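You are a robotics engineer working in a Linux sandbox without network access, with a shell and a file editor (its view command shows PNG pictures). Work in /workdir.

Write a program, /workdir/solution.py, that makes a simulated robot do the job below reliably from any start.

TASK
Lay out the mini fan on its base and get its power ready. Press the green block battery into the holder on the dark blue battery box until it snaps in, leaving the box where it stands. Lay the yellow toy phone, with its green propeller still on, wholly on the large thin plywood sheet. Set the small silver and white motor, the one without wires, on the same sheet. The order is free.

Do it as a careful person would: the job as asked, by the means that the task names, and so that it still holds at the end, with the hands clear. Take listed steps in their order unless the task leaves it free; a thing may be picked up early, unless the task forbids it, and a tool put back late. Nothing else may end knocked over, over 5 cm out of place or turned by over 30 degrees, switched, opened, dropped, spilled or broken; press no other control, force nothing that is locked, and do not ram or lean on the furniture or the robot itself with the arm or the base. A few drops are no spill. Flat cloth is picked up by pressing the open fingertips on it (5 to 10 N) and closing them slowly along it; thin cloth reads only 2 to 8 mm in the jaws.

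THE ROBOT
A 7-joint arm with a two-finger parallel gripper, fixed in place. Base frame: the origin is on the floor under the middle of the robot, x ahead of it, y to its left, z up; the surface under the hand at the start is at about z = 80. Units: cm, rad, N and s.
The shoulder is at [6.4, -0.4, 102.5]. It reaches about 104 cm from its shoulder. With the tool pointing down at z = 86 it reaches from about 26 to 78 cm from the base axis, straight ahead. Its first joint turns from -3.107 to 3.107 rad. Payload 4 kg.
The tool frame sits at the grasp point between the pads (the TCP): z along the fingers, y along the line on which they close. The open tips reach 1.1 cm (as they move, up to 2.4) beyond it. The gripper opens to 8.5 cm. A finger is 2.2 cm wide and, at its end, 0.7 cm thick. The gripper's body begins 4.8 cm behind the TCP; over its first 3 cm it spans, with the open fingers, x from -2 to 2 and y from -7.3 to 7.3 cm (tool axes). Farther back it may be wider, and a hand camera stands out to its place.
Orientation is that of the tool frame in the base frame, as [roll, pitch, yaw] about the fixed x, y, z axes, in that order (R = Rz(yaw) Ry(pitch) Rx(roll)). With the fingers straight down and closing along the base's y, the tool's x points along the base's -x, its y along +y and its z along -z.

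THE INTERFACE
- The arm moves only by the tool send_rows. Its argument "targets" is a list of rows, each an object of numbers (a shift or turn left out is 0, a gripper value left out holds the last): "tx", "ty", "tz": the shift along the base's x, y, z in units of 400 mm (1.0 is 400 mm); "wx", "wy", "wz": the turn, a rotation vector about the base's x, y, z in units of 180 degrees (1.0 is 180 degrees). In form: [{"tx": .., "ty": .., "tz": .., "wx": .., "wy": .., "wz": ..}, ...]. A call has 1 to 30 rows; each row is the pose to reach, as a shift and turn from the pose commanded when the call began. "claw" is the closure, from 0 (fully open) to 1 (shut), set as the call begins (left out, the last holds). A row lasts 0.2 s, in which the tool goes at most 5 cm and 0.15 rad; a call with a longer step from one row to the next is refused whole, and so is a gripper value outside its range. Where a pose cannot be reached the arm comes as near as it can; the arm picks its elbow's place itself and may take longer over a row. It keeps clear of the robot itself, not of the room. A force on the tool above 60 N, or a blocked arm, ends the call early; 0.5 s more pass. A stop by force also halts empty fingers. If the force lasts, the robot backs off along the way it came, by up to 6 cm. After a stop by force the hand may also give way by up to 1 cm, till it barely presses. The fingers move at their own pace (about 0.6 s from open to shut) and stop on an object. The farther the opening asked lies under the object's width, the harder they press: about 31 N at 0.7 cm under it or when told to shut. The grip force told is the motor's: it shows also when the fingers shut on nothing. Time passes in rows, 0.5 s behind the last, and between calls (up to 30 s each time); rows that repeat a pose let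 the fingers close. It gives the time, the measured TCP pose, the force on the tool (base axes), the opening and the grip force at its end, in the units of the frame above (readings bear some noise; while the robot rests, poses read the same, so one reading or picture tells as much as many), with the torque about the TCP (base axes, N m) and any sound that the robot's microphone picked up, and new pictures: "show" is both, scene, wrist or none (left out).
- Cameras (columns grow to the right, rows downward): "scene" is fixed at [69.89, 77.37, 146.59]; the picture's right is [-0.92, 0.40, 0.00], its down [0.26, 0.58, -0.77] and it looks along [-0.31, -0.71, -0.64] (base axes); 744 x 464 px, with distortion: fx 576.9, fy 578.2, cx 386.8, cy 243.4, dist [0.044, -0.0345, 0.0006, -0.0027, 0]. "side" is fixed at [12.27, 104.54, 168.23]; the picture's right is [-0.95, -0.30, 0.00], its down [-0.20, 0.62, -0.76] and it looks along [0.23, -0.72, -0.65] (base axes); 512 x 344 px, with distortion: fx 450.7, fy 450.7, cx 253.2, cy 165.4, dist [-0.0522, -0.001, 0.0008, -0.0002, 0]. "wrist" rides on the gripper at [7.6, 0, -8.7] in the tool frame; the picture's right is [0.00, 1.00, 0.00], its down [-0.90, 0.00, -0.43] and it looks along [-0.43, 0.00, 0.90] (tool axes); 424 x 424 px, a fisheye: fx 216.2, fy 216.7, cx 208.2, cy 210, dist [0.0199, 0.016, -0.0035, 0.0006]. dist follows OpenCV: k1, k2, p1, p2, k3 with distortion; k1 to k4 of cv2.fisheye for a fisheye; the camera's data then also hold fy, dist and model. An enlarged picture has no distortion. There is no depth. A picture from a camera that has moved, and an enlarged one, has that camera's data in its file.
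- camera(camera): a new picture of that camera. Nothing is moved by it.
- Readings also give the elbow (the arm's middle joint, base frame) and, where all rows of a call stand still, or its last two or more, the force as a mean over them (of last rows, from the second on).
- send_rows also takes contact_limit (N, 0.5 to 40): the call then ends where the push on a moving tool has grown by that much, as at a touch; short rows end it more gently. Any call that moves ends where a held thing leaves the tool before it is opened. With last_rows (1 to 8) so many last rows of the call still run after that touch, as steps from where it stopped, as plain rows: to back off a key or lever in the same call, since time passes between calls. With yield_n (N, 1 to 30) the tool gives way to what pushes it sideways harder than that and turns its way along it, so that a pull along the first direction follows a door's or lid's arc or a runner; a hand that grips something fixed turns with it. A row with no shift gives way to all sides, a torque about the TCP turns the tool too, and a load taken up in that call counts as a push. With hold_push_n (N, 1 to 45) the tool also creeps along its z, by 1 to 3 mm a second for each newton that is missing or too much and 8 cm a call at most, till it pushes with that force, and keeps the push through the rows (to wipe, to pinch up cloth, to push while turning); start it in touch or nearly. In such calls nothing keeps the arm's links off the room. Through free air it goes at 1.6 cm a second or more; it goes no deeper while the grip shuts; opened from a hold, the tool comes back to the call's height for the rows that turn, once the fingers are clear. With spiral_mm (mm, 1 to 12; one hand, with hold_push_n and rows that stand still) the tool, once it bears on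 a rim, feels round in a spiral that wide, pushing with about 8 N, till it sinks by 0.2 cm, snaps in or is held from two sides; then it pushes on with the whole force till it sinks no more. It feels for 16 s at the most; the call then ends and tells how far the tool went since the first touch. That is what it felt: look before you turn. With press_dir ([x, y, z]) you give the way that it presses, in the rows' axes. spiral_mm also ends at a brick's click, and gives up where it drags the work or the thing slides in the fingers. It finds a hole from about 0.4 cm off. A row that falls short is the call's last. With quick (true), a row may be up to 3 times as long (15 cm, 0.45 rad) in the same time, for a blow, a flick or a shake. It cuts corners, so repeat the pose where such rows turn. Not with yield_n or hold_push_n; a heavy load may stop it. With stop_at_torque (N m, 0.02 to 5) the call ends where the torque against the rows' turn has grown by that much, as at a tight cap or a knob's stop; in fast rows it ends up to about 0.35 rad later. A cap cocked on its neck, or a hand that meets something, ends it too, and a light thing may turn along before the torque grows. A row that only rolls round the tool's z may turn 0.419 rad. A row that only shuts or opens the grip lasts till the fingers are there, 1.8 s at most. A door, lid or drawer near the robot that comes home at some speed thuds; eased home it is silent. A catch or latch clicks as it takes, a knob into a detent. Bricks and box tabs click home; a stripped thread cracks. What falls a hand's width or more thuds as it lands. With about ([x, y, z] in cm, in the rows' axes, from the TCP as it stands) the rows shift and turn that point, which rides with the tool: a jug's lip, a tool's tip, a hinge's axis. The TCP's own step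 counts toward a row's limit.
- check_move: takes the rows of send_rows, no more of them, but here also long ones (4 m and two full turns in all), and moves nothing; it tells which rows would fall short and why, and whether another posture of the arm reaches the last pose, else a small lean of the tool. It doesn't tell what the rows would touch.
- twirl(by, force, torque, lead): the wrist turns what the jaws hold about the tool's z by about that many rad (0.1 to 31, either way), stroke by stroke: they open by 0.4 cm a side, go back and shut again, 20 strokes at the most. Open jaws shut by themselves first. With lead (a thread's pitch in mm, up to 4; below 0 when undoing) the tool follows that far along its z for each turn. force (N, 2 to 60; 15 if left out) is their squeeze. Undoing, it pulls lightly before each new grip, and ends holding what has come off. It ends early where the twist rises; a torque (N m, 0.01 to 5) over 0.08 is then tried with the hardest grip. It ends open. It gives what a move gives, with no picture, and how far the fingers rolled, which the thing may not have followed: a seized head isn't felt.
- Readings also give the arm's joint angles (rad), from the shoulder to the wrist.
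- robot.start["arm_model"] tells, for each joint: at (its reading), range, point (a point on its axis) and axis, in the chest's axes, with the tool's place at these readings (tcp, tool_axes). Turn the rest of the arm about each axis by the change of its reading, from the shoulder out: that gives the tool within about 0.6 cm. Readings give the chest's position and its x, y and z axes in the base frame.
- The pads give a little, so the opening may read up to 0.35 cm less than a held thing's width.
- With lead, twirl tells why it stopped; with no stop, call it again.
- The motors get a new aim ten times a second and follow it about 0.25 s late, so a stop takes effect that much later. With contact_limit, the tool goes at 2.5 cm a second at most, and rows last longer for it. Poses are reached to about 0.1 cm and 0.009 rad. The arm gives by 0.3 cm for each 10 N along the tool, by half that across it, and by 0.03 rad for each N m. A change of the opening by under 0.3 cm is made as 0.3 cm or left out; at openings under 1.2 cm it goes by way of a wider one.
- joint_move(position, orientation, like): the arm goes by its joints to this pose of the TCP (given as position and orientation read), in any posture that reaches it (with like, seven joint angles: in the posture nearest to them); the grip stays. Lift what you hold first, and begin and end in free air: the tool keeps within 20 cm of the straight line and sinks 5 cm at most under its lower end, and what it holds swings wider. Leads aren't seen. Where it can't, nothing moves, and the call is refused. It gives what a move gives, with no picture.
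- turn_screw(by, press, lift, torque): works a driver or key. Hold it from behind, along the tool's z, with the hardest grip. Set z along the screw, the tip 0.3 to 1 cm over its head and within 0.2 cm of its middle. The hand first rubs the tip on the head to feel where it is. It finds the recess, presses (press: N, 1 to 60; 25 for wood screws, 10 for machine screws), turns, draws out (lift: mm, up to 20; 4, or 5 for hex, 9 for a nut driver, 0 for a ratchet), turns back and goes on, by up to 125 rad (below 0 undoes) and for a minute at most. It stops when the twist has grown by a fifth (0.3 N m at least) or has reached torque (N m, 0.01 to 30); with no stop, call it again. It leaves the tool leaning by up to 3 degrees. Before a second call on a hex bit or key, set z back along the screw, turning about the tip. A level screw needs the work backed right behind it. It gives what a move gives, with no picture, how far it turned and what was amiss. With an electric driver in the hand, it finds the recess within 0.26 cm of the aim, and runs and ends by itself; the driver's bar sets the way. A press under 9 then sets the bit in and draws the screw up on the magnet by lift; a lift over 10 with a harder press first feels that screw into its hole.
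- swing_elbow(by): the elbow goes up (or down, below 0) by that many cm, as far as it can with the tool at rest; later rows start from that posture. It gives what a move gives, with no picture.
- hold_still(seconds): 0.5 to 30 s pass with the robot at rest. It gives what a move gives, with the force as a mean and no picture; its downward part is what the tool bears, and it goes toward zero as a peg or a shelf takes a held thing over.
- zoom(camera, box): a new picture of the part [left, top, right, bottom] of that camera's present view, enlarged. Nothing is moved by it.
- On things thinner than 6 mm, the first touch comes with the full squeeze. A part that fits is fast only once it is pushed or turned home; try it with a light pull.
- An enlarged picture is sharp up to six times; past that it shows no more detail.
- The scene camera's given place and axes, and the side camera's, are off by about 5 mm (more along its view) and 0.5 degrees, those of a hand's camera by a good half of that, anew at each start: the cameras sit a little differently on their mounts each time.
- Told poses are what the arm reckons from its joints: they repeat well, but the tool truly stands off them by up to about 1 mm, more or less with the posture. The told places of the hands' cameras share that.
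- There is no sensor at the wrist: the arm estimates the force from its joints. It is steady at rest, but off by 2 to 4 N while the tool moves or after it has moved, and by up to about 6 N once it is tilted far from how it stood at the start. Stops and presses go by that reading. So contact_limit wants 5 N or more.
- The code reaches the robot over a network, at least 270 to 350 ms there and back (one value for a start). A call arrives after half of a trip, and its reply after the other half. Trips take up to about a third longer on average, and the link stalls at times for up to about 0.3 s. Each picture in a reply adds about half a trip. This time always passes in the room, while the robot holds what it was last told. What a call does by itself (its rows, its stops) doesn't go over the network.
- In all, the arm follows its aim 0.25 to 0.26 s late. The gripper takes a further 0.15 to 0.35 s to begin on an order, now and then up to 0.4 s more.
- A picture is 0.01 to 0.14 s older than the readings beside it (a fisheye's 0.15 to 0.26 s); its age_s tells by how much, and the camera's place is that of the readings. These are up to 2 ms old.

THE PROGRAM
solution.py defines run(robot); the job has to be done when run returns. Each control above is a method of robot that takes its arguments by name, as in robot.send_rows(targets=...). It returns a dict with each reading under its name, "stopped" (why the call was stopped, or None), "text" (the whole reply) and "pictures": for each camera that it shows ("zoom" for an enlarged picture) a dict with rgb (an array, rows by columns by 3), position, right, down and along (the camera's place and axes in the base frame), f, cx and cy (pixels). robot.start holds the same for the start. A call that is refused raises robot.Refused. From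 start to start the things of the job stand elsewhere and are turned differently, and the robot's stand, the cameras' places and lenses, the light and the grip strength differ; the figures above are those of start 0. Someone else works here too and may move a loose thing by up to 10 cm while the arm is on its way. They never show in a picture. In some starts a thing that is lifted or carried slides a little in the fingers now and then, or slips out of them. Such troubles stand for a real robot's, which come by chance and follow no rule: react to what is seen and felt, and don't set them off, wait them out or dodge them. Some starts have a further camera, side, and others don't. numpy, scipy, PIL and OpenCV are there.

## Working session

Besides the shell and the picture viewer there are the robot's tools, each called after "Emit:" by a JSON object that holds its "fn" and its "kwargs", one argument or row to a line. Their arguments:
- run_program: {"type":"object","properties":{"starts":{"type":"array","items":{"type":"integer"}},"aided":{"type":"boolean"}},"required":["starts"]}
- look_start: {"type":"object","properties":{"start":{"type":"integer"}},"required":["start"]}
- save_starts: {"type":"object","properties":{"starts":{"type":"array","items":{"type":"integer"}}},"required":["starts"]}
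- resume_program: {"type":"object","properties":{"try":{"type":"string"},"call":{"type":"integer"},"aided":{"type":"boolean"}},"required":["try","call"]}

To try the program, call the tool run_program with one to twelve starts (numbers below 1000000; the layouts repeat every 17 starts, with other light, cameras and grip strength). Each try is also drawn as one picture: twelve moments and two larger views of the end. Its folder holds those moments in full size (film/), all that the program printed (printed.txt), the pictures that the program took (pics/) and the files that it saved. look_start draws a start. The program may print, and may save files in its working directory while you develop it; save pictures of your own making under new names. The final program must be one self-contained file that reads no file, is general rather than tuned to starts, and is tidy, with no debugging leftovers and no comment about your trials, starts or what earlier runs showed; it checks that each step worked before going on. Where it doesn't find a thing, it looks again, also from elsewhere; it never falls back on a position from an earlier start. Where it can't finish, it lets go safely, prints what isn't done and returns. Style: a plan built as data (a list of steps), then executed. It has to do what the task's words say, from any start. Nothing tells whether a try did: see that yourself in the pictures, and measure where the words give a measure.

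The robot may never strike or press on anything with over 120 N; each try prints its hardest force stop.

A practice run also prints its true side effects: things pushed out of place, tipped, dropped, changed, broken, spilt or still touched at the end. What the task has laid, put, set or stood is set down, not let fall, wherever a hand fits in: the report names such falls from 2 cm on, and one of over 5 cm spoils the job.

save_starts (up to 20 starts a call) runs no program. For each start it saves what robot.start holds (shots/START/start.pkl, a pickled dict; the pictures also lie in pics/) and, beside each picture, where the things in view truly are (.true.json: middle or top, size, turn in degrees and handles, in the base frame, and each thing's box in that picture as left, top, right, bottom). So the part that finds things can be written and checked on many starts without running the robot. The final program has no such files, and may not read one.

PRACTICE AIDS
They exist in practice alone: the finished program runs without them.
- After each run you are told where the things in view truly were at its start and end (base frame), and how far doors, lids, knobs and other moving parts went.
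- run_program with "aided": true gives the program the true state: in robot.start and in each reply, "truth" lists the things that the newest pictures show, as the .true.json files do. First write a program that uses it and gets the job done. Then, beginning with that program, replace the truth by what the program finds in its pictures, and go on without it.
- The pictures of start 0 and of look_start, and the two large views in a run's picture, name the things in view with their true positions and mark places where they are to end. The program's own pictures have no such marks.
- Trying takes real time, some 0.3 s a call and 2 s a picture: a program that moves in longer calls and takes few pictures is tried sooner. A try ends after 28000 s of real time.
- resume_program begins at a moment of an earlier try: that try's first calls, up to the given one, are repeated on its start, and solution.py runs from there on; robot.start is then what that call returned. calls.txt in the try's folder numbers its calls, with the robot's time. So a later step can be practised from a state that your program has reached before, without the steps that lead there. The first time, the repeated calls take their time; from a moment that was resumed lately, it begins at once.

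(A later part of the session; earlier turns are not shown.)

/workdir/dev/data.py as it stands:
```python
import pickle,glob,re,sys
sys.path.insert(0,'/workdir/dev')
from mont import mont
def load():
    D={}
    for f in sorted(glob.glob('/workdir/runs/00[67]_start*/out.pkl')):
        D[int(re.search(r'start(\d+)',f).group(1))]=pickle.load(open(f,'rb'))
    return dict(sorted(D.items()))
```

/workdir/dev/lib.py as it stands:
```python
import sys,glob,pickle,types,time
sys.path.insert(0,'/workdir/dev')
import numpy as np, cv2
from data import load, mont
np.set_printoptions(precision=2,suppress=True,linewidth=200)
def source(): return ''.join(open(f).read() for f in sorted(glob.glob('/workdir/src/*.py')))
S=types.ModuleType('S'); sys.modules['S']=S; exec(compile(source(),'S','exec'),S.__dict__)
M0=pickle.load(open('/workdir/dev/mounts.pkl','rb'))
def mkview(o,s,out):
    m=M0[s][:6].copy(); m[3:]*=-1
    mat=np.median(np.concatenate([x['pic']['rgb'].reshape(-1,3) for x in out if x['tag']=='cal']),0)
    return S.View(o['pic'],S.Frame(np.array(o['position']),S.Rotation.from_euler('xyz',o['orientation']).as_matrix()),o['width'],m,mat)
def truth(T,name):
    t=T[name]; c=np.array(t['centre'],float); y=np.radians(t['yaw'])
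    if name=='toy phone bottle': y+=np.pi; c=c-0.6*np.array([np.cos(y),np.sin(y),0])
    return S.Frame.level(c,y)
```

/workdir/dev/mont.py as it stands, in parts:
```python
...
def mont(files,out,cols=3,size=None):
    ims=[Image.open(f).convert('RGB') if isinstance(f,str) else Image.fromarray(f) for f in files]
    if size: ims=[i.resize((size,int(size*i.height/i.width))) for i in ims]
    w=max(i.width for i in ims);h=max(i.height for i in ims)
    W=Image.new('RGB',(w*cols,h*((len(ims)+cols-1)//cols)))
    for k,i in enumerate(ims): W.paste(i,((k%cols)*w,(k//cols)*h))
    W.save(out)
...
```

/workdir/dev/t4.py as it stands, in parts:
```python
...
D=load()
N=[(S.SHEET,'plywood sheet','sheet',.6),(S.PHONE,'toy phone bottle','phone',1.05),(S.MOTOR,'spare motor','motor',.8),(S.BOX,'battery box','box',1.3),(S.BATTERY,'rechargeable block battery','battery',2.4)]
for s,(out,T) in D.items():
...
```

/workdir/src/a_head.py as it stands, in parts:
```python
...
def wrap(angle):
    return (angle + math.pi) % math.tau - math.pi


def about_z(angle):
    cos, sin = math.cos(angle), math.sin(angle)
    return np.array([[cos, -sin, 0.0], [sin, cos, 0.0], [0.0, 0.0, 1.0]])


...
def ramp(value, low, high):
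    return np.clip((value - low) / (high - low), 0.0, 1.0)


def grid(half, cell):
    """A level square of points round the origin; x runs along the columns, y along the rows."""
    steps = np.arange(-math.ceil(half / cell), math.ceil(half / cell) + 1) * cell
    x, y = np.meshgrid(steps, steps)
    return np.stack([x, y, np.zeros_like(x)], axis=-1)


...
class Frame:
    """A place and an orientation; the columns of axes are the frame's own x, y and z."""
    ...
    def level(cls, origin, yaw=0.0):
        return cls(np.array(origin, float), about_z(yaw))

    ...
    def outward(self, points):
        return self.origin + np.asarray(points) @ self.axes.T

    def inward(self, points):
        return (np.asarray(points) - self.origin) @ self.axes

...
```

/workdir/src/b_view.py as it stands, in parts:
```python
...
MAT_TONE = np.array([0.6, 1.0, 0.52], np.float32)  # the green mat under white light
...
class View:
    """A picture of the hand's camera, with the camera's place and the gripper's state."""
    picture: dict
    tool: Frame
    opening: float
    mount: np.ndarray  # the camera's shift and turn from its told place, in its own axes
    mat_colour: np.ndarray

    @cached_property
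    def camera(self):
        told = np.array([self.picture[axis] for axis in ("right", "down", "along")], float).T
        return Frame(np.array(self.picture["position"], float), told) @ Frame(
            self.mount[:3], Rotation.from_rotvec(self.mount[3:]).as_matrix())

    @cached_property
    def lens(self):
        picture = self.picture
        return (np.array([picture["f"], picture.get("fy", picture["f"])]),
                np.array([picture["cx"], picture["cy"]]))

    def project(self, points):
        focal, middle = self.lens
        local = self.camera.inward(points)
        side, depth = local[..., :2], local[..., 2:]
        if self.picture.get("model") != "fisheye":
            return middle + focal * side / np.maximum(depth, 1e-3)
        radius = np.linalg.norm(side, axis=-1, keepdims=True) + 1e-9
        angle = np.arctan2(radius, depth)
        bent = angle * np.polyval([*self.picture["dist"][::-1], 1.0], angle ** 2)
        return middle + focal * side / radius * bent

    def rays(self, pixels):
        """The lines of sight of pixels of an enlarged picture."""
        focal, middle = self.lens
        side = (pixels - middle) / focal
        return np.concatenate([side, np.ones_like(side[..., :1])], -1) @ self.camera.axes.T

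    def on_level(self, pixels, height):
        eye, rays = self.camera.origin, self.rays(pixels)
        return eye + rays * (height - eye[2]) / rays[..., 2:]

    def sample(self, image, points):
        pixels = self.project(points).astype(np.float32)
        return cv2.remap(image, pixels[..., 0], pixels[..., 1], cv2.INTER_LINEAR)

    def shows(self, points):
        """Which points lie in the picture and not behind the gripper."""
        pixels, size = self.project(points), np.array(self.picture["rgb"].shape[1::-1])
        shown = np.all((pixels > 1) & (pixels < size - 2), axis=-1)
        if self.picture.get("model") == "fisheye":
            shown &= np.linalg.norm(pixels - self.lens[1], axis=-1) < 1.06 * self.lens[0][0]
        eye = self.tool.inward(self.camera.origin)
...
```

View /workdir/pics/a.png

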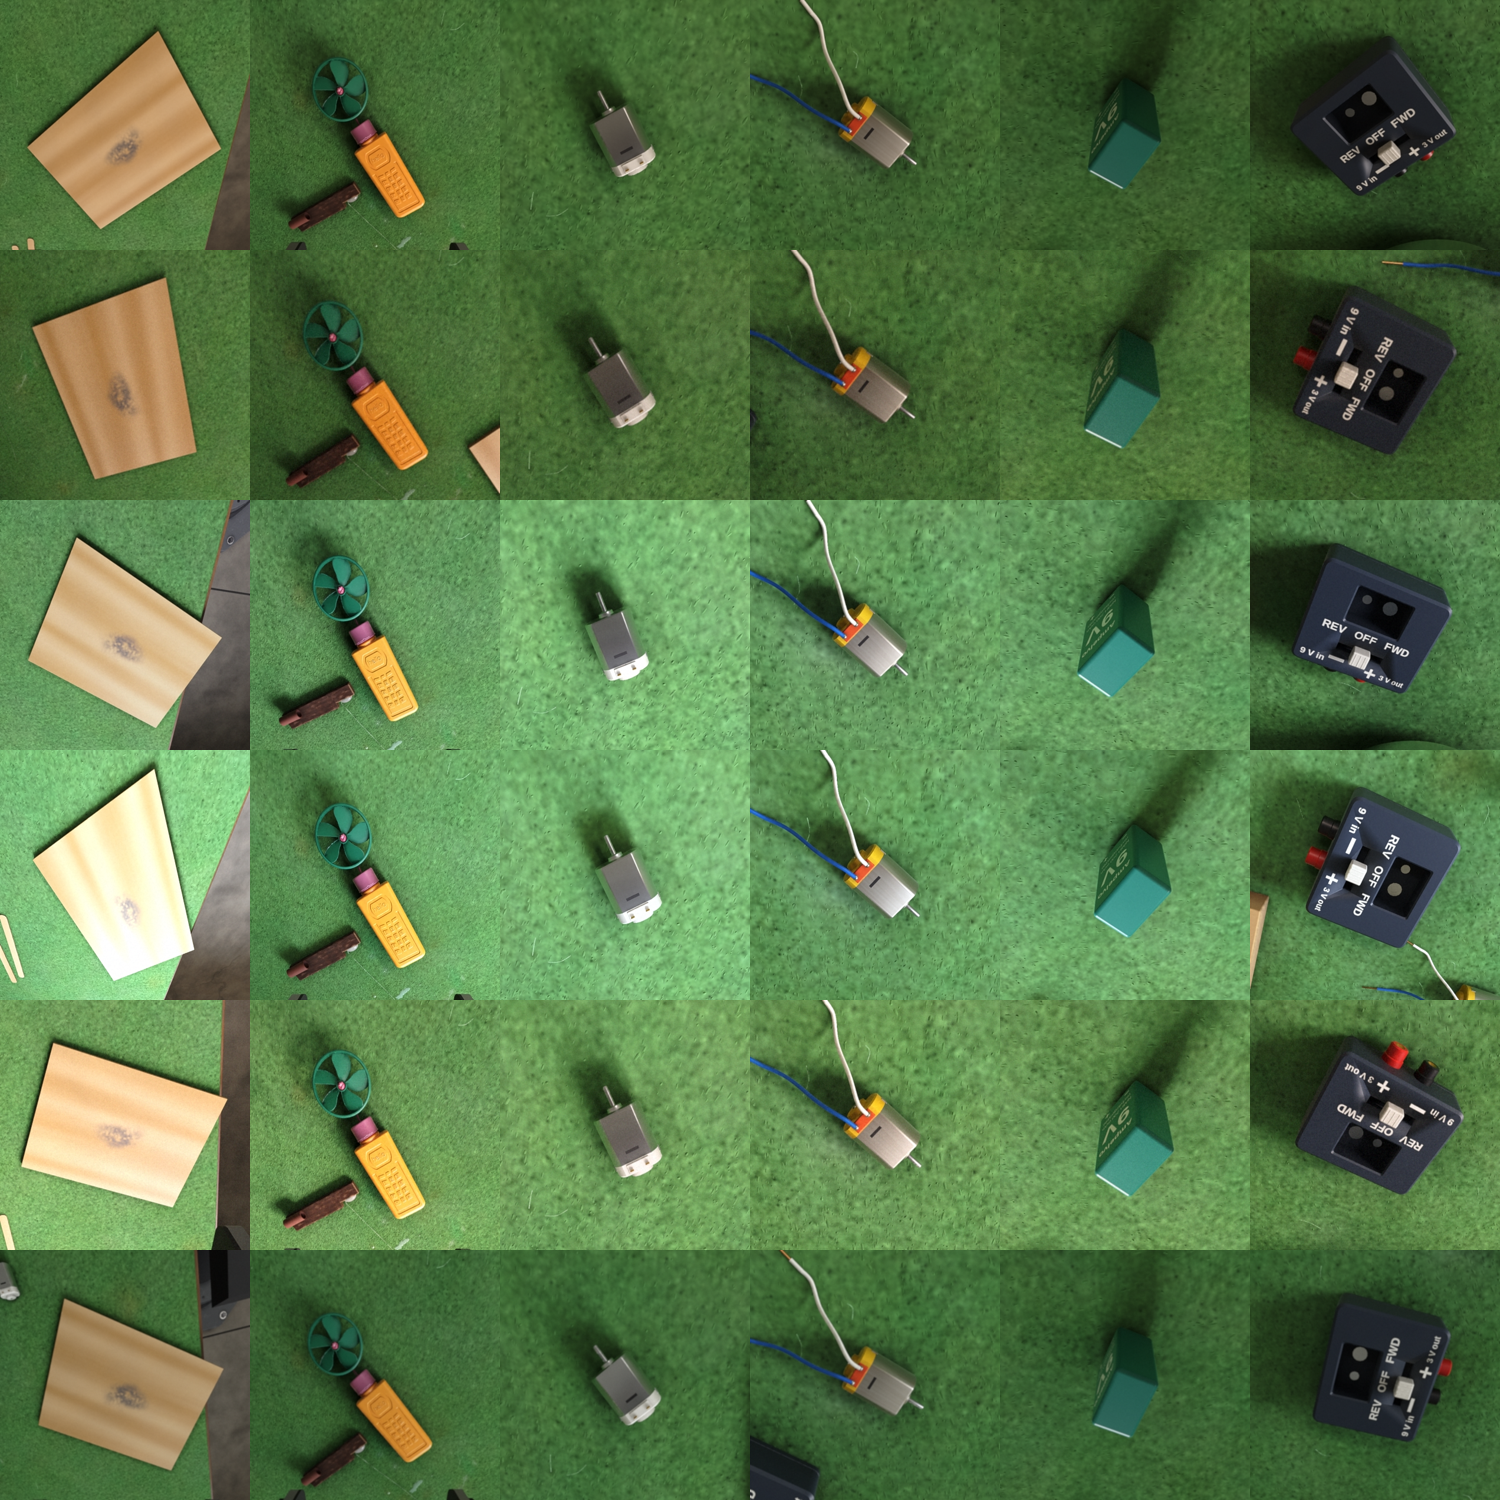

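View /workdir/start0/pics/000_scene.png

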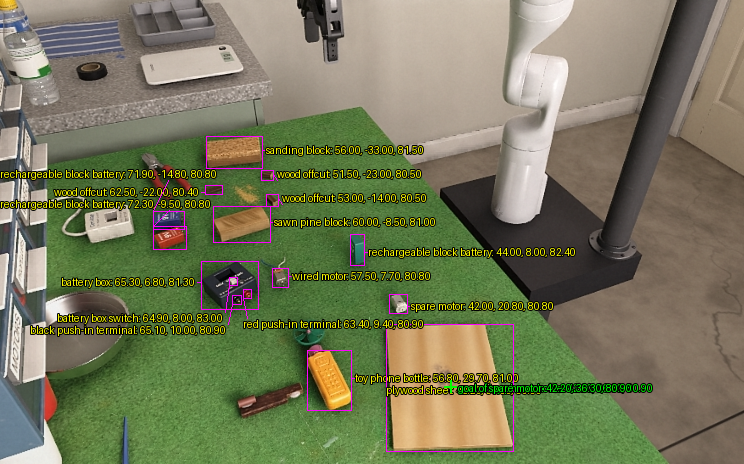

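```bash
cd /workdir && cat > dev/t7.py <<'E'
from lib import *
D=load()
def matcol(rgb):
    p=rgb[::3,::3].reshape(-1,3).astype(float); r,g,b=p.T
    m=(g>1.15*np.maximum(r,b))&(r>0.8*b)&(g>30)
    return np.median(p[m],0)
def samp(v,fr,l,w,z,x=0):
    P=np.stack(np.meshgrid(np.linspace(-l/2,l/2,30)+x,np.linspace(-w/2,w/2,20),[0.]),-1)[:,:,0]
    P=fr.outward(P); P[...,2]=z
    return v.sample(v.picture['rgb'],P).reshape(-1,3).astype(float)
for s,(out,T) in D.items():
    line=f'{s:2d}'
    for tag,n,l,w,z in (('sheet','plywood sheet',18,13,80.6),('phone','toy phone bottle',7,2.5,82.1),('wired','wired motor',0.3,1.4,81.3)):
        o=[o for o in out if o['tag']==tag][0]; v=mkview(o,s,out); m=matcol(o['pic']['rgb'])
        c=samp(v,truth(T,n),l,w,z,-1.1 if tag=='wired' else 0); t=c*S.MAT_TONE/m
        wa=(t[:,0]-t[:,2])/(t[:,0]+.08); raw=(c[:,0]-c[:,2])/(c[:,0]+10)
        line+=f' | {tag} {m.astype(int)} {np.median(c,0).astype(int)} w{np.percentile(wa,[5,50,95])} raw{np.percentile(raw,[5,50,95])}'
    print(line)
E
python dev/t7.py
```

```text
 1 | sheet [ 73 112  55] [194 149 101] w[0.31 0.37 0.45] raw[0.39 0.45 0.51] | phone [ 65 102  49] [230 141  46] w[0.67 0.74 0.82] raw[0.71 0.77 0.83] | wired [61 97 47] [112  61  26] w[-2.1   0.76  0.84] raw[-1.7   0.77  0.84]
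 2 | sheet [ 70 103  50] [183 139  93] w[0.28 0.36 0.45] raw[0.4  0.47 0.54] | phone [63 95 45] [225 133  42] w[0.67 0.75 0.8 ] raw[0.72 0.78 0.82] | wired [63 95 45] [137  71  25] w[-2.54  0.76  0.83] raw[-1.89  0.78  0.84]
 5 | sheet [ 96 147  90] [222 192 151] w[0.27 0.35 0.43] raw[0.21 0.3  0.39] | phone [ 94 144  87] [250 191  82] w[0.56 0.66 0.76] raw[0.54 0.65 0.75] | wired [ 99 150  92] [97 75 27] w[-1.99  0.7   0.8 ] raw[-2.31  0.71  0.82]
 6 | sheet [130 199 128] [255 254 224] w[0.11 0.21 0.34] raw[0.   0.11 0.27] | phone [ 97 152  90] [253 202  83] w[0.56 0.66 0.75] raw[0.54 0.65 0.74] | wired [ 97 151  91] [175  94  51] w[-1.73  0.74  0.81] raw[-2.03  0.74  0.82]
 7 | sheet [120 169  98] [254 219 171] w[0.16 0.26 0.37] raw[0.21 0.31 0.41] | phone [105 148  82] [254 202  82] w[0.47 0.61 0.7 ] raw[0.52 0.65 0.74] | wired [103 148  82] [210 105  48] w[-1.18  0.73  0.82] raw[-1.06  0.76  0.84]
 8 | sheet [ 88 134  72] [213 178 128] w[0.27 0.34 0.43] raw[0.31 0.38 0.46] | phone [ 71 111  58] [216 145  52] w[0.64 0.71 0.83] raw[0.65 0.73 0.83] | wired [ 65 105  53] [145  80  33] w[-2.01  0.74  0.84] raw[-1.8   0.75  0.83]
10 | sheet [ 63 106  58] [173 143 106] w[0.34 0.4  0.47] raw[0.3  0.36 0.44] | phone [ 60 102  56] [214 138  51] w[0.67 0.75 0.83] raw[0.64 0.73 0.81] | wired [48 83 44] [123  65  25] w[-1.93  0.78  0.83] raw[-1.93  0.75  0.8 ]
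12 | sheet [ 91 134  67] [216 175 118] w[0.26 0.34 0.42] raw[0.36 0.43 0.51] | phone [ 89 134  66] [253 187  65] w[0.57 0.67 0.77] raw[0.63 0.72 0.81] | wired [ 77 118  57] [162  88  33] w[-2.34  0.75  0.83] raw[-1.88  0.78  0.85]
14 | sheet [ 61 102  52] [168 138  98] w[0.32 0.39 0.46] raw[0.33 0.39 0.46] | phone [59 99 50] [202 132  46] w[0.66 0.74 0.79] raw[0.66 0.73 0.78] | wired [ 60 102  52] [98 70 26] w[-2.1   0.73  0.81] raw[-2.02  0.72  0.8 ]
15 | sheet [ 77 135  77] [208 184 139] w[0.33 0.4  0.47] raw[0.23 0.31 0.39] | phone [ 65 116  66] [214 154  59] w[0.67 0.74 0.8 ] raw[0.62 0.69 0.77] | wired [ 62 113  63] [103  70  34] w[-1.72  0.75  0.83] raw[-2.07  0.71  0.8 ]
```

```bash
cd /workdir && python - <<'E'
import re
p='src/b_view.py'; s=open(p).read()
s=s.replace('''    mount: np.ndarray  # the camera's shift and turn from its told place, in its own axes
    mat_colour: np.ndarray
''','''    mount: np.ndarray  # the camera's shift and turn from its told place, in its own axes
''')
i=s.index('    @cached_property\n    def tone')
s=s[:i]+'''    @cached_property
    def tone(self):
        """The colours, balanced and scaled so that the mat has MAT_TONE."""
        smooth = cv2.GaussianBlur(self.picture["rgb"].astype(np.float32), (0, 0), 0.7)
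        red, green, blue = np.moveaxis(smooth, -1, 0)
        felt = (green > 1.15 * np.maximum(red, blue)) & (red > 0.8 * blue) & (green > 30)
        felt_colour = np.median(smooth[felt], axis=0) if felt.mean() > 0.02 else 125 * MAT_TONE
        return smooth * (MAT_TONE / felt_colour).astype(np.float32)

    @cached_property
    def tints(self):
        """For each named colour, how well each pixel matches it, from 0 to 1."""
        red, green, blue = np.moveaxis(self.tone, -1, 0)
        high, low = self.tone.max(-1), self.tone.min(-1)
        scale = green + 0.08
        clipped = ramp(self.picture["rgb"][..., 0].astype(np.float32), 240, 253)
        warmth = (red - blue) / (red + 0.08) + 0.08 * clipped
        teal = (ramp((blue - red) / scale, 0.02, 0.12) * ramp((green - red) / scale, 0.1, 0.2)
                * ramp((green - blue) / scale, -0.12, -0.02) * ramp(green, 0.08, 0.16))
        mat = ramp((green - np.maximum(red, blue)) / scale, 0.1, 0.24) * (1 - teal)
        grey = ramp((high - low) / (high + 0.08), 0.3, 0.18) * (1 - mat)
        amber = ramp(warmth, 0.48, 0.58) * ramp(red / scale, 0.9, 1.05)
        wood = np.maximum(ramp(warmth, 0.16, 0.26) * ramp(red, 0.7, 1.0), clipped) * (1 - mat)
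        return {
            "mat": mat,
            "teal": teal,
            "amber": amber * ramp(red, 0.4, 0.7) * ramp(warmth, 0.56, 0.66),
            "yellow": amber * ramp(red, 0.7, 1.1) * ramp(green / (red + 0.08), 0.35, 0.48),
            "pink": ramp(blue / scale, 0.85, 1.05) * ramp(red / scale, 1.1, 1.3),
            "wood": wood,
            "metal": grey * ramp(high, 0.25, 0.4),
            "white": grey * ramp(low, 0.9, 1.3),
            "ground": np.maximum(mat, wood * (1 - grey)),
            "navy": ramp(green, 0.95, 0.7) * ramp((blue + 0.06) / (high + 0.06), 0.72, 0.88) * (1 - teal),
        }
'''
open(p,'w').write(s)
p='dev/lib.py'; s=open(p).read()
s=s.replace("    mat=np.median(np.concatenate([x['pic']['rgb'].reshape(-1,3) for x in out if x['tag']=='cal']),0)\n","").replace(",m,mat)",",m)").replace("def mkview(o,s,out)","def mkview(o,s,out=None)")
open(p,'w').write(s)
E
cat > dev/t8.py <<'E'
from lib import *
D=load(); ims=[]
for s,(out,T) in D.items():
    for o in out:
        if o['tag']!='box': continue
        v=mkview(o,s); fr=truth(T,'battery box'); fr=S.Frame.level([*fr.origin[:2],82.6+M0[s][6]],fr.yaw)
        P=fr.outward(S.grid(3.6,0.01)[::-1]); ims.append(v.sample(v.tone,P))
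pickle.dump(ims,open('dev/boxims.pkl','wb'))
print(T['battery box'])
W=[np.clip(i.min(-1),0,2).astype(np.float32) for i in ims]
ref=np.mean(W,0)
mask=np.ones_like(ref,np.uint8); mask[:360]=0; mask[425:545,270:450]=0; mask[630:]=0; mask[:,:45]=0; mask[:,-45:]=0
for it in range(2):
    al=[];ws=[]
    for w in W:
        M=np.eye(2,3,dtype=np.float32)
        cc,M=cv2.findTransformECC(cv2.GaussianBlur(ref,(0,0),3),cv2.GaussianBlur(w,(0,0),3),M,cv2.MOTION_EUCLIDEAN,(3,50,1e-5),mask,1)
        ws.append(np.r_[(M@[360,480,1]-[360,480])*0.01,np.degrees(M[1,0]),cc])
        al.append(M)
    mean=np.mean(al,0)
    A=[cv2.warpAffine(w,M-mean+np.eye(2,3,dtype=np.float32),w.shape[::-1],flags=cv2.WARP_INVERSE_MAP|cv2.INTER_LINEAR) for w,M in zip(W,al)]
    ref=np.median(A,0).astype(np.float32)
print(np.array(ws).T)
np.save('dev/boxref.npy',ref)
cv2.imwrite('pics/a.png',np.clip(ref**0.6*190,0,255).astype(np.uint8))
n,lab,st,ce=cv2.connectedComponentsWithStats((ref>0.8).astype(np.uint8))
for x,y,w,h,a in sorted(st[1:].tolist(),key=lambda t:(t[1]//100,t[0])): print((x-360.5)/100,(x+w-360.5)/100,(360.5-y-h)/100,(360.5-y)/100,a)
E
python dev/t8.py
```

```text
{'name': 'battery box', 'centre': [70.9, 0.5, 81.3], 'size': [6.6, 5.7, 2.6], 'yaw': 105.0, 'tilt': 0, 'foot_top_z': [80.0, 82.6]}
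[[-0.12 -0.13 -0.04 -0.01  0.05  0.01  0.   -0.01  0.09  0.02  0.02  0.03  0.09  0.05  0.07 -0.06 -0.06  0.02 -0.02]
 [ 0.03 -0.02 -0.06 -0.04 -0.07 -0.1  -0.05 -0.04  0.07  0.06  0.01  0.01 -0.02 -0.03 -0.01  0.17  0.16  0.02 -0.03]
 [-0.24 -0.11  0.38  0.5  -0.33 -0.31  0.32  0.34 -0.22 -0.16  0.31  0.37 -0.37 -0.37 -0.33  0.26  0.4  -0.21 -0.08]
 [ 0.84  0.88  0.98  0.96  0.9   0.88  0.96  0.92  0.95  0.86  0.96  0.93  0.89  0.94  0.83  0.93  0.86  0.87  0.96]]
-2.325 -1.105 -0.555 -0.085 4345
-0.645 0.545 -0.545 -0.085 3647
1.015 2.355 -0.545 -0.085 4873
-0.475 0.505 -1.815 -0.935 7812
-2.865 -2.565 -2.445 -2.045 978
-2.465 -2.105 -2.435 -2.045 907
-1.995 -1.545 -2.435 -2.025 1423
-1.405 -0.525 -2.175 -1.925 2087
0.655 1.325 -2.545 -1.885 2178
1.525 1.785 -2.395 -2.055 707
1.865 2.175 -2.395 -2.055 698
2.255 2.935 -2.395 -2.055 1787
```

View /workdir/pics/a.png

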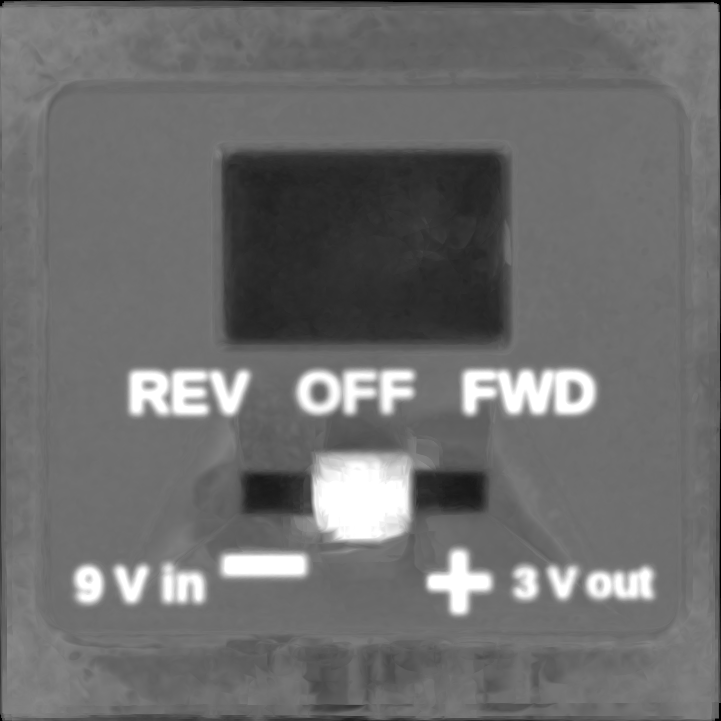

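```bash
cd /workdir && cat > src/c_find.py <<'E'


# --------------------------------------------------------------------------- finding by outline

@dataclass(frozen=True)
class Patch:
    """A rectangle of a thing's top view, or a rim round it, that should or shouldn't have a tint."""
    tint: str
    weight: float
    length: float
    width: float
    x: float = 0.0
    y: float = 0.0
    rim: float = 0.0

    def cover(self, points, cell):
        along = np.abs(points[..., 0] - self.x) - self.length / 2
        across = np.abs(points[..., 1] - self.y) - self.width / 2

        def within(margin):
            return ramp(margin - along, -cell / 2, cell / 2) * ramp(margin - across, -cell / 2, cell / 2)

        inside = within(self.rim) - within(0.0) if self.rim else within(0.0)
        return inside / inside.sum()


@dataclass(frozen=True)
class Thing:
    """What a thing looks like from above. Its frame lies in the middle of its body."""
    name: str
    size: tuple  # of the body, along its x, y and z
    span: tuple  # x from, x to and half the width of the whole thing
    cell: float  # the detail needed to make it out
    sure: float  # the score that it reaches in a close picture
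    patches: tuple
    turns: int = 24

    @property
    def radius(self):
        return math.hypot(max(map(abs, self.span[:2])), self.span[2])

    @property
    def corners(self):
        rear, front, side = self.span
        return np.array([[x, y, 0.0] for x in (rear, front) for y in (-side, side)])


def printed(*words):
    """Patches for white words on a dark ground, each given as (length, height, x, y)."""
    return tuple(Patch("white", sign / len(words), *word, rim=rim)
                 for word in words for sign, rim in ((1.0, 0.0), (-1.0, 0.2)))


SHEET = Thing("plywood sheet", (20.0, 15.0, 0.6), (-10.0, 10.0, 7.5), 0.6, 0.6, (
    Patch("wood", 0.5, 20.0, 15.0), Patch("mat", -0.5, 20.0, 15.0),
    Patch("wood", -0.5, 20.0, 15.0, rim=2.0), Patch("mat", 0.5, 20.0, 15.0, rim=2.0)))
PHONE = Thing("toy phone", (8.3, 3.4, 2.1), (-4.3, 11.0, 2.3), 0.35, 0.5, (
    Patch("yellow", 0.65, 8.3, 3.4), Patch("yellow", -0.5, 8.3, 3.4, rim=0.9),
    Patch("pink", 0.15, 1.3, 1.7, x=5.3), Patch("teal", 0.3, 3.6, 3.6, x=8.6)))
MOTOR = Thing("spare motor", (2.7, 2.0, 1.6), (-1.5, 2.3, 1.0), 0.2, 0.55, (
    Patch("metal", 0.6, 2.6, 1.9), Patch("metal", -0.7, 2.7, 2.1, rim=0.7),
    Patch("white", 0.4, 0.55, 1.7, x=-1.0), Patch("metal", 0.1, 0.8, 0.25, x=1.75),
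    Patch("amber", -4.0, 4.2, 2.4)))
BOX = Thing("battery box", (6.6, 5.7, 2.6), (-3.3, 3.3, 2.85), 0.4, 0.5, (
    Patch("navy", 1.1, 6.6, 5.7), Patch("navy", -0.9, 7.6, 6.7, rim=1.5)))
BOX_PRINT = replace(BOX, cell=0.1, sure=0.3, turns=72, patches=printed(
    (1.2, 0.45, -1.76, -0.31), (1.32, 0.45, 1.64, -0.31), (1.3, 0.39, -2.25, -2.23),
    (1.39, 0.33, 2.185, -2.215), (0.86, 0.24, -1.01, -2.04)))
BATTERY = Thing("block battery", (2.65, 1.75, 4.45), (-2.0, 2.0, 2.0), 0.25, 0.7, (
    Patch("teal", 1.0, 2.4, 1.7), Patch("pink", -12.0, 9.0, 9.0),
    Patch("teal", -1.0, 8.0, 4.6, rim=1.0)))


def match(thing, view, centre, half, cell, yaws):
    """How well the thing fits at each point round centre, and at which of the yaws it does so."""
    reach = max(math.hypot(abs(patch.x) + patch.length / 2 + patch.rim,
                           abs(patch.y) + patch.width / 2 + patch.rim) for patch in thing.patches)
    margin = math.ceil(reach / cell)
    points = centre + grid(half + margin * cell, cell)
    shown = view.shows(points)
    seen = {tint: view.sample(view.tints[tint], points) * shown
            for tint in {patch.tint for patch in thing.patches}}
    stencil = grid((margin - 0.5) * cell, cell)
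    inner = np.s_[margin:-margin, margin:-margin]
    scores = []
    for yaw in yaws:
        turned = stencil @ about_z(yaw)
        kernels = dict.fromkeys(seen, 0.0)
        for patch in thing.patches:
            kernels[patch.tint] = kernels[patch.tint] + patch.weight * patch.cover(turned, cell)
        scores.append(sum(cv2.filter2D(seen[tint], -1, kernels[tint])[inner] for tint in seen))
    return points[inner], np.max(scores, axis=0), np.asarray(yaws)[np.argmax(scores, axis=0)]


def sightings(thing, view, centre, half, count=1):
    """The best few (score, frame) of the thing within half of centre, at the height of centre."""
    all_round = np.linspace(0.0, math.tau, thing.turns, endpoint=False)
    points, scores, yaws = match(thing, view, centre, half, thing.cell, all_round)
    found = []
    for _ in range(count):
        best = np.unravel_index(scores.argmax(), scores.shape)
        found.append((float(scores[best]), Frame.level(points[best], yaws[best])))
        scores[np.linalg.norm(points - points[best], axis=-1) < 1.5 * thing.radius] = -1.0
    return found


def outline_fit(thing, view, centre, half):
    """The score and the exact frame of a flat-lying thing near centre."""
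    (_, rough), = sightings(thing, view, centre, half)
    points, scores, yaws = match(thing, view, rough.origin, 3 * thing.cell, thing.cell / 4,
                                 rough.yaw + np.linspace(-1.0, 1.0, 21) * math.tau / thing.turns)
    weights = np.maximum(scores - scores.max() + 0.02, 0.0)
    return float(scores.max()), Frame.level(
        np.tensordot(weights, points, 2) / weights.sum(), np.average(yaws, weights=weights))
E
cat > dev/t9.py <<'E'
from lib import *
D=load(); R=[]
for s,(out,T) in D.items():
    for o in out:
        if o['tag']!='box': continue
        t0=time.time()
        v=mkview(o,s); fr=truth(T,'battery box'); fr=S.Frame.level([*fr.origin[:2],82.6+M0[s][6]],fr.yaw)
        sc,f=S.outline_fit(S.BOX_PRINT,v,fr.origin+[.5,-.4,0],2.5)
        R.append([s,*fr.inward(f.outward([0,-1.2,0]))[:2]+[0,1.2],np.degrees(S.wrap(f.yaw-fr.yaw)),sc,time.time()-t0])
print(np.array(R).T)
E
python dev/t9.py; python dev/t4.py
```

```text
[[ 1.    1.    2.    2.    5.    5.    6.    6.    7.    7.    8.    8.   10.   12.   12.   14.   14.   15.   15.  ]
 [-0.08 -0.08  0.01  0.02  0.09  0.06  0.05  0.03  0.13  0.06  0.06  0.07  0.13  0.09  0.11 -0.02 -0.02  0.05  0.02]
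 [-0.04  0.02  0.05  0.03  0.06  0.09  0.04  0.04 -0.07 -0.06 -0.02 -0.01  0.02  0.02  0.01 -0.17 -0.16 -0.03  0.03]
 [ 0.27  0.17 -0.39 -0.5   0.37  0.35 -0.28 -0.23  0.28  0.24 -0.27 -0.32  0.4   0.42  0.36 -0.3  -0.43  0.24  0.08]
 [ 0.61  0.63  0.67  0.69  0.54  0.55  0.54  0.55  0.48  0.49  0.55  0.58  0.62  0.52  0.51  0.62  0.63  0.59  0.62]
 [ 0.62  0.54  0.51  0.54  0.61  0.6   0.58  0.57  0.61  0.63  0.63  0.59  0.6   0.6   0.62  0.6   0.57  0.58  0.62]]
 1 | sheet [0.   0.63 0.83] x0.31[ 52. -28.] | phone [0.33 0.92 0.88] x0.28[54. 13.] | motor [0.88 0.85 0.  ] x0.73[74. 56.] | box [0.97 0.94 0.  ] x0.73[82.  7.] | battery [1. 1. 0.] x0.78[52. 21.] 4.7
 2 | sheet [0.   0.71 0.82] x0.32[ 56. -29.] | phone [0.43 0.91 0.83] x0.28[59. 13.] | motor [0.9  0.84 0.87] x0.76[ 82. -15.] | box [0.94 0.95 0.  ] x0.81[91. 48.] | battery [1. 1. 0.] x0.87[57. 20.] 4.7
 5 | sheet [0.   0.73 0.73] x0.29[ 52. -23.] | phone [0.   0.71 0.73] x0.27[50. 18.] | motor [0.69 0.   0.45] x0.76[92. 37.] | box [0.51 0.69 0.  ] x0.70[14. 26.] | battery [0.99 1.   0.  ] x0.87[51. 26.] 4.8
 6 | sheet [0.   0.   0.35] x0.36[33. 65.] | phone [0.   0.77 0.7 ] x0.28[51. 21.] | motor [0.56 0.   0.38] x0.69[32. 58.] | box [0.6  0.57 0.  ] x0.93[19. 18.] | battery [0.99 1.   0.  ] x0.93[57. 25.] 4.8
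 7 | sheet [0.   0.64 0.77] x0.29[ 56. -23.] | phone [0.   0.62 0.62] x0.27[59. 18.] | motor [0.73 0.   0.56] x0.66[58. 13.] | box [0.6 0.7 0. ] x0.80[20. 18.] | battery [0.99 1.   0.  ] x0.86[56. 28.] 4.7
 8 | sheet [0.   0.8  0.82] x0.33[ 61. -34.] | phone [0.86 0.89 0.55] x0.28[60.  9.] | motor [0.84 0.8  0.71] x0.72[ 91. -23.] | box [0.89 0.85 0.  ] x0.79[75. 57.] | battery [0.98 0.97 0.  ] x0.85[62. 15.] 5.0
10 | sheet [0.   0.63 0.87] x0.34[ 62. -34.] | phone [0.87 0.89 0.49] x0.29[62.  8.] | motor [0.88 0.88 0.74] x0.72[ 91. -23.] | box [0.93 0.9  0.  ] x0.78[75. 57.] | battery [1. 1. 0.] x0.82[62. 15.] 4.5
12 | sheet [0.   0.79 0.8 ] x0.31[ 56. -29.] | phone [0.42 0.91 0.83] x0.27[57. 13.] | motor [0.86 0.74 0.68] x0.75[67. 63.] | box [0.92 0.9  0.  ] x0.86[20. 17.] | battery [1. 1. 0.] x0.82[56. 21.] 4.8
14 | sheet [0.   0.78 0.8 ] x0.34[ 56. -34.] | phone [0.9  0.9  0.68] x0.29[55.  9.] | motor [0.91 0.88 0.62] x0.84[59. 59.] | box [0.91 0.93 0.  ] x0.86[19. 18.] | battery [1. 1. 0.] x0.80[56. 19.] 4.7
15 | sheet [0.58 0.71 0.  ] x0.49[33. 24.] | phone [0.43 0.88 0.77] x0.28[65. 14.] | motor [0.89 0.79 0.77] x0.75[ 85. -14.] | box [0.89 0.92 0.  ] x0.71[20. 18.] | battery [1. 1. 0.] x0.88[61. 19.] 4.6
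 1 | sheet 0.96 [-0.06 -0.  ] 179 | phone 0.96 [-0.27  0.02] 5 | motor 0.90 [-0.14  0.01] 0 | wired 0.53 [0.61 0.42] 91 1.3
 2 | sheet 0.96 [-0.07 -0.08] -1 | phone 0.96 [-0.19  0.07] 5 | motor 0.90 [-0.07 -0.01] 0 | wired 0.51 [0.58 0.38] 92 1.3
 5 | sheet 0.86 [-0.02 -0.02] -180 | phone 0.95 [-0.25 -0.03] 5 | motor 0.70 [-0.2  -0.11] 1 | wired 0.42 [ 0.68 -0.66] -94 1.2
 6 | sheet 0.90 [0.07 0.02] -180 | phone 0.93 [-0.16  0.02] 5 | motor 0.66 [-0.14 -0.07] 0 | wired 0.48 [ 0.57 -0.66] -93 1.2
 7 | sheet 0.91 [-0.14  0.11] 0 | phone 0.77 [-0.09  0.11] 4 | motor 0.78 [-0.07 -0.06] 1 | wired 0.48 [ 0.5  -0.61] -93 1.2
 8 | sheet 0.89 [0.07 0.03] -180 | phone 0.97 [-0.2   0.02] 5 | motor 0.87 [-0.07 -0.04] 0 | wired 0.53 [0.54 0.47] 90 1.2
10 | sheet 0.96 [ 0.02 -0.09] 0 | phone 0.96 [-0.21  0.02] 5 | motor 0.91 [-0.02 -0.04] 0 | wired 0.48 [ 0.48 -0.59] -94 1.3
12 | sheet 0.96 [-0.03  0.02] -180 | phone 0.95 [-0.21  0.05] 4 | motor 0.89 [-0.06 -0.07] 0 | wired 0.50 [0.55 0.46] 92 1.2
14 | sheet 0.88 [-0.07  0.04] -180 | phone 0.97 [-0.34 -0.02] 5 | motor 0.93 [-0.17 -0.08] 0 | wired 0.50 [0.68 0.45] 91 1.2
15 | sheet 0.83 [-0.02  0.04] -180 | phone 0.97 [-0.26  0.01] 5 | motor 0.86 [-0.09 -0.1 ] 0 | wired 0.46 [ 0.61 -0.68] -93 1.2
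```

```bash
cd /workdir && cat > dev/t5.py <<'E'
from lib import *
D=load(); ims=[]
def rgbm(v,a,b,c): return (np.dstack([v.tints[a],v.tints[b],v.tints[c]])*255).astype(np.uint8)
for s,k in ((6,2),(6,1),(5,0)):
    out,T=D[s]; v=mkview([o for o in out if o['tag']=='survey'][k],s)
    ims+=[v.picture['rgb'],rgbm(v,'wood','mat','metal'),rgbm(v,'white','navy','yellow')]
mont(ims,'pics/a.png',3,424)
E
python dev/t5.py
```

```text
(no output)
```

View /workdir/pics/a.png

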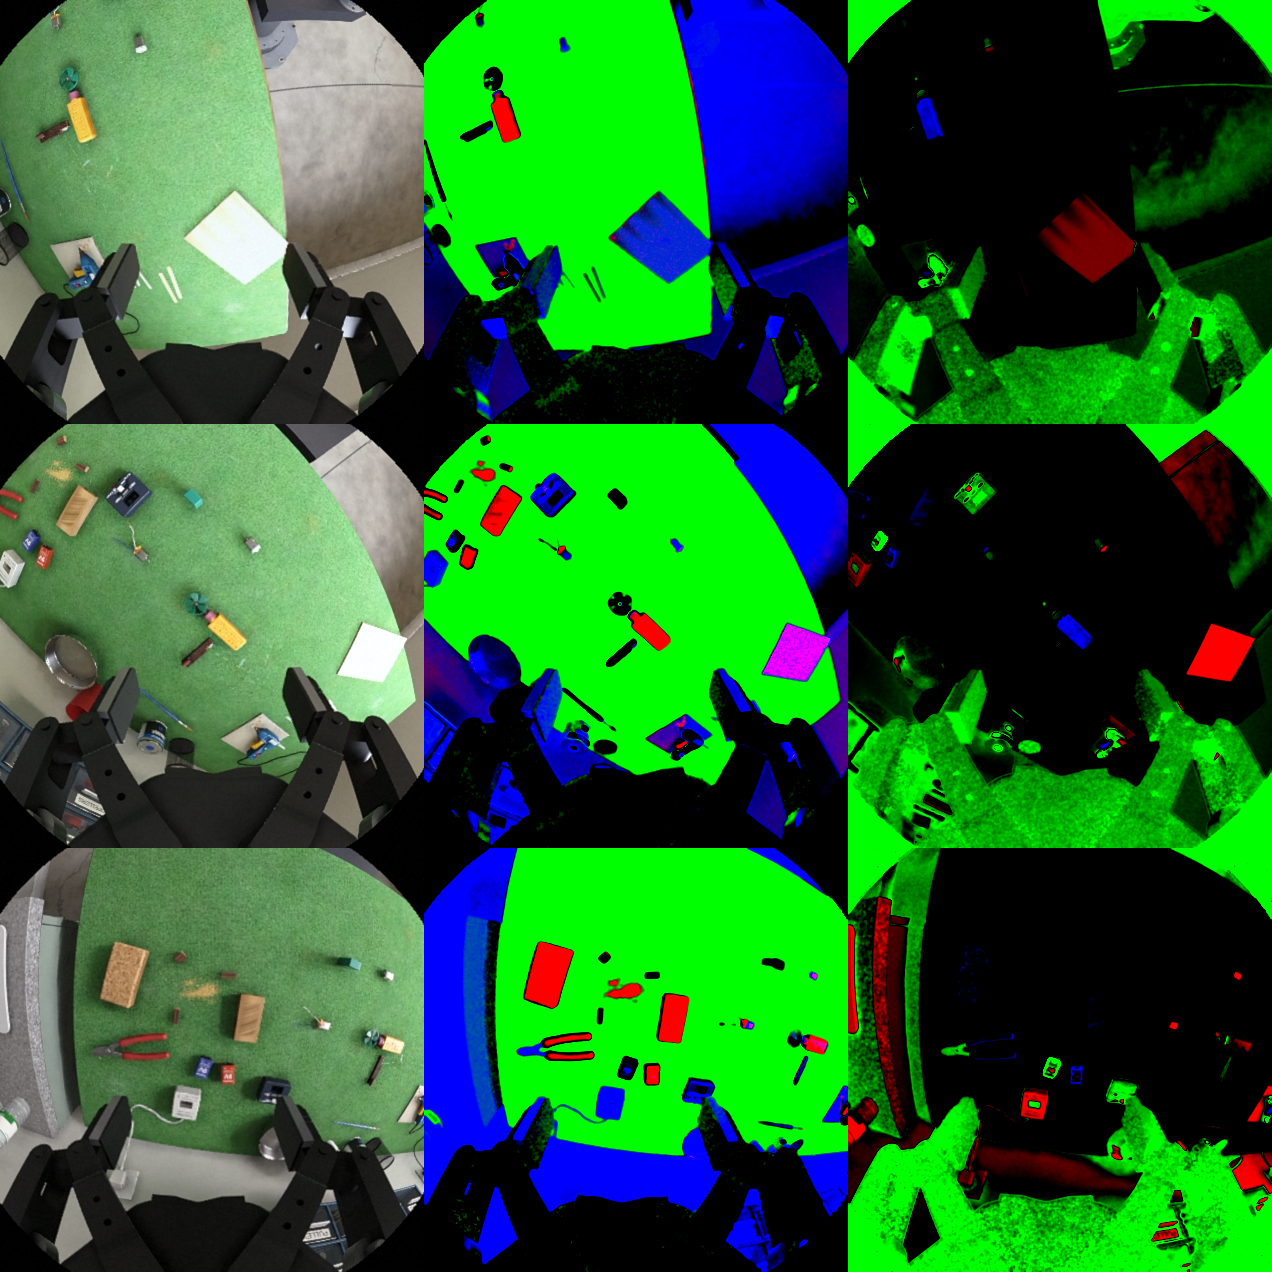

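```bash
cd /workdir && python - <<'E'
p='src/b_view.py'; s=open(p).read()
i=s.index('        clipped = ramp(')
s=s[:i]+'''        raw_red = self.picture["rgb"][..., 0].astype(np.float32)
        warmth = (red - blue) / (red + 0.08) + 0.08 * ramp(raw_red, 240, 253)
        teal = (ramp((blue - red) / scale, 0.02, 0.12) * ramp((green - red) / scale, 0.1, 0.2)
                * ramp((green - blue) / scale, -0.12, -0.02) * ramp(green, 0.08, 0.16))
        mat = ramp((green - np.maximum(red, blue)) / scale, 0.1, 0.24) * (1 - teal)
        grey = ramp((high - low) / (high + 0.08), 0.31, 0.2) * (1 - mat)
        amber = ramp(warmth, 0.48, 0.58) * ramp(red / scale, 0.9, 1.05)
        tan = ramp(warmth, 0.16, 0.26) * ramp(red, 0.7, 1.0)
        return {
            "mat": mat,
            "teal": teal,
            "amber": amber * ramp(red, 0.4, 0.7) * ramp(warmth, 0.56, 0.66),
            "yellow": amber * ramp(red, 0.7, 1.1) * ramp(green / (red + 0.08), 0.35, 0.48),
            "pink": ramp(blue / scale, 0.85, 1.05) * ramp(red / scale, 1.1, 1.3),
            "wood": np.maximum(tan, ramp(raw_red, 195, 225)) * (1 - mat),
            "metal": grey * ramp(high, 0.22, 0.36),
            "steel": grey * ramp(high, 0.22, 0.36) * ramp(low, 1.5, 1.1),
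            "white": grey * ramp(low, 0.8, 1.15),
            "navy": ramp(green, 0.95, 0.7) * ramp(blue / (high + 0.01), 0.62, 0.78) * (1 - teal),
        }
'''
open(p,'w').write(s)
p='src/c_find.py'; s=open(p).read()
s=s.replace('''    Patch("metal", 0.6, 2.6, 1.9), Patch("metal", -0.7, 2.7, 2.1, rim=0.7),
    Patch("white", 0.4, 0.55, 1.7, x=-1.0), Patch("metal", 0.1, 0.8, 0.25, x=1.75),
    Patch("amber", -4.0, 4.2, 2.4)))''','''    Patch("steel", 0.6, 1.9, 1.9, x=0.35), Patch("steel", -0.7, 2.7, 2.1, rim=0.7),
    Patch("white", 0.4, 0.55, 1.7, x=-1.0), Patch("steel", 0.1, 0.8, 0.25, x=1.75),
    Patch("steel", -0.5, 4.4, 3.6, rim=1.0), Patch("amber", -8.0, 4.4, 4.4)))''')
s=s.replace('''Patch("navy", 1.1, 6.6, 5.7), Patch("navy", -0.9, 7.6, 6.7, rim=1.5)))''','''Patch("navy", 0.8, 6.6, 5.7), Patch("navy", -0.6, 7.6, 6.7, rim=1.5),
    Patch("mat", 0.3, 7.6, 6.7, rim=1.5)))''')
open(p,'w').write(s)
E
python dev/t4.py
cat > dev/t5.py <<'E'
from lib import *
D=load(); ims=[]
def rgbm(v,a,b,c): return (np.dstack([v.tints[a],v.tints[b],v.tints[c]])*255).astype(np.uint8)
for s in (1,5,6,7,14):
    out,T=D[s]; g=lambda t,k=0:mkview([o for o in out if o['tag']==t][k],s,out)
    ims+=[rgbm(g('sheet'),'wood','mat','steel'),rgbm(g('phone'),'yellow','teal','pink'),rgbm(g('motor'),'white','steel','amber'),rgbm(g('wired'),'white','steel','amber'),rgbm(g('battery'),'white','teal','mat'),rgbm(g('box'),'white','navy','mat')]
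mont(ims,'pics/a.png',6,200)
E
python dev/t5.py
```

```text
 1 | sheet [0.   0.79 0.83] x0.31[ 52. -28.] | phone [0.33 0.92 0.88] x0.28[54. 13.] | motor [0.63 0.81 0.  ] x0.89[ 77. -17.] | box [0.99 0.95 0.  ] x0.67[82.  7.] | battery [1. 1. 0.] x0.78[52. 21.] 5.9
 2 | sheet [0.   0.76 0.82] x0.32[ 56. -29.] | phone [0.43 0.91 0.83] x0.28[59. 13.] | motor [0.65 0.84 0.79] x0.67[ 82. -15.] | box [0.95 0.97 0.  ] x0.79[91. 48.] | battery [1. 1. 0.] x0.87[57. 20.] 6.1
 5 | sheet [0.   0.72 0.74] x0.29[ 52. -23.] | phone [0.   0.71 0.73] x0.27[50. 18.] | motor [0.   0.61 0.57] x0.54[90. 37.] | box [0.61 0.79 0.  ] x0.60[14. 26.] | battery [0.99 1.   0.  ] x0.87[51. 26.] 6.0
 6 | sheet [0.   0.   0.72] x0.38[33. 65.] | phone [0.   0.77 0.7 ] x0.28[51. 21.] | motor [0.   0.62 0.48] x0.58[58. 13.] | box [0.73 0.7  0.  ] x0.77[19. 18.] | battery [0.99 1.   0.  ] x0.93[57. 25.] 5.8
 7 | sheet [0.   0.69 0.82] x0.30[72. 67.] | phone [0.   0.62 0.62] x0.27[59. 18.] | motor [0.57 0.57 0.62] x0.65[58. 13.] | box [0.65 0.78 0.  ] x0.70[88. 13.] | battery [0.99 1.   0.  ] x0.86[56. 28.] 6.0
 8 | sheet [0.   0.8  0.82] x0.33[ 61. -34.] | phone [0.86 0.89 0.55] x0.28[60.  9.] | motor [0.72 0.79 0.64] x0.86[ 88. -22.] | box [0.93 0.9  0.  ] x0.61[92.  1.] | battery [0.98 0.97 0.  ] x0.85[62. 15.] 6.0
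10 | sheet [0.   0.64 0.87] x0.34[ 62. -34.] | phone [0.87 0.89 0.49] x0.29[62.  8.] | motor [0.74 0.87 0.57] x0.89[ 88. -22.] | box [0.93 0.86 0.  ] x0.62[25. 15.] | battery [1. 1. 0.] x0.82[62. 15.] 6.0
12 | sheet [0.   0.79 0.8 ] x0.31[ 56. -29.] | phone [0.42 0.91 0.83] x0.27[57. 13.] | motor [0.   0.74 0.72] x0.82[ 83. -17.] | box [0.97 0.92 0.  ] x0.70[19. 17.] | battery [1. 1. 0.] x0.82[56. 21.] 5.9
14 | sheet [0.   0.78 0.8 ] x0.34[ 56. -34.] | phone [0.9  0.9  0.68] x0.29[55.  9.] | motor [0.68 0.87 0.52] x0.78[ 78. -21.] | box [0.95 0.95 0.  ] x0.69[19. 18.] | battery [1. 1. 0.] x0.80[56. 19.] 5.9
15 | sheet [0.69 0.71 0.  ] x0.49[33. 24.] | phone [0.43 0.88 0.77] x0.28[65. 14.] | motor [0.71 0.82 0.79] x0.71[ 83. -15.] | box [0.94 0.94 0.  ] x0.62[26. -6.] | battery [1. 1. 0.] x0.88[61. 19.] 5.8
 1 | sheet 0.96 [-0.06 -0.  ] 179 | phone 0.96 [-0.27  0.02] 5 | motor 0.89 [-0.14  0.02] 0 | wired 0.28 [ 1.75 -0.13] 1 1.5
 2 | sheet 0.96 [-0.07 -0.08] -1 | phone 0.96 [-0.19  0.07] 5 | motor 0.90 [-0.07 -0.01] -0 | wired 0.27 [ 1.8  -0.01] 11 1.4
 5 | sheet 0.87 [-0.03 -0.02] -180 | phone 0.95 [-0.25 -0.03] 5 | motor 0.78 [-0.21 -0.11] 1 | wired 0.29 [ 1.71 -0.1 ] -180 1.4
 6 | sheet 0.91 [0.06 0.02] -180 | phone 0.93 [-0.16  0.02] 5 | motor 0.78 [-0.15 -0.07] 0 | wired 0.27 [0.17 0.04] 172 1.5
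 7 | sheet 0.92 [-0.13  0.1 ] 0 | phone 0.77 [-0.09  0.11] 4 | motor 0.80 [-0.07 -0.06] 1 | wired 0.32 [0.1  0.07] 172 1.5
 8 | sheet 0.89 [0.06 0.03] -180 | phone 0.97 [-0.2   0.02] 5 | motor 0.88 [-0.07 -0.03] -0 | wired 0.28 [ 1.67 -0.08] 0 1.4
10 | sheet 0.96 [ 0.02 -0.09] 0 | phone 0.96 [-0.21  0.02] 5 | motor 0.91 [-0.01 -0.02] -0 | wired 0.30 [ 1.51 -0.  ] 179 1.4
12 | sheet 0.97 [-0.03  0.02] -180 | phone 0.95 [-0.21  0.05] 4 | motor 0.89 [-0.06 -0.06] 0 | wired 0.26 [1.75 0.02] 9 1.4
14 | sheet 0.88 [-0.07  0.04] -180 | phone 0.97 [-0.34 -0.02] 5 | motor 0.93 [-0.16 -0.06] -0 | wired 0.29 [ 1.81 -0.11] -1 1.4
15 | sheet 0.83 [-0.02  0.04] -180 | phone 0.97 [-0.26  0.01] 5 | motor 0.87 [-0.07 -0.1 ] 0 | wired 0.27 [ 1.64 -0.12] 180 1.4
```

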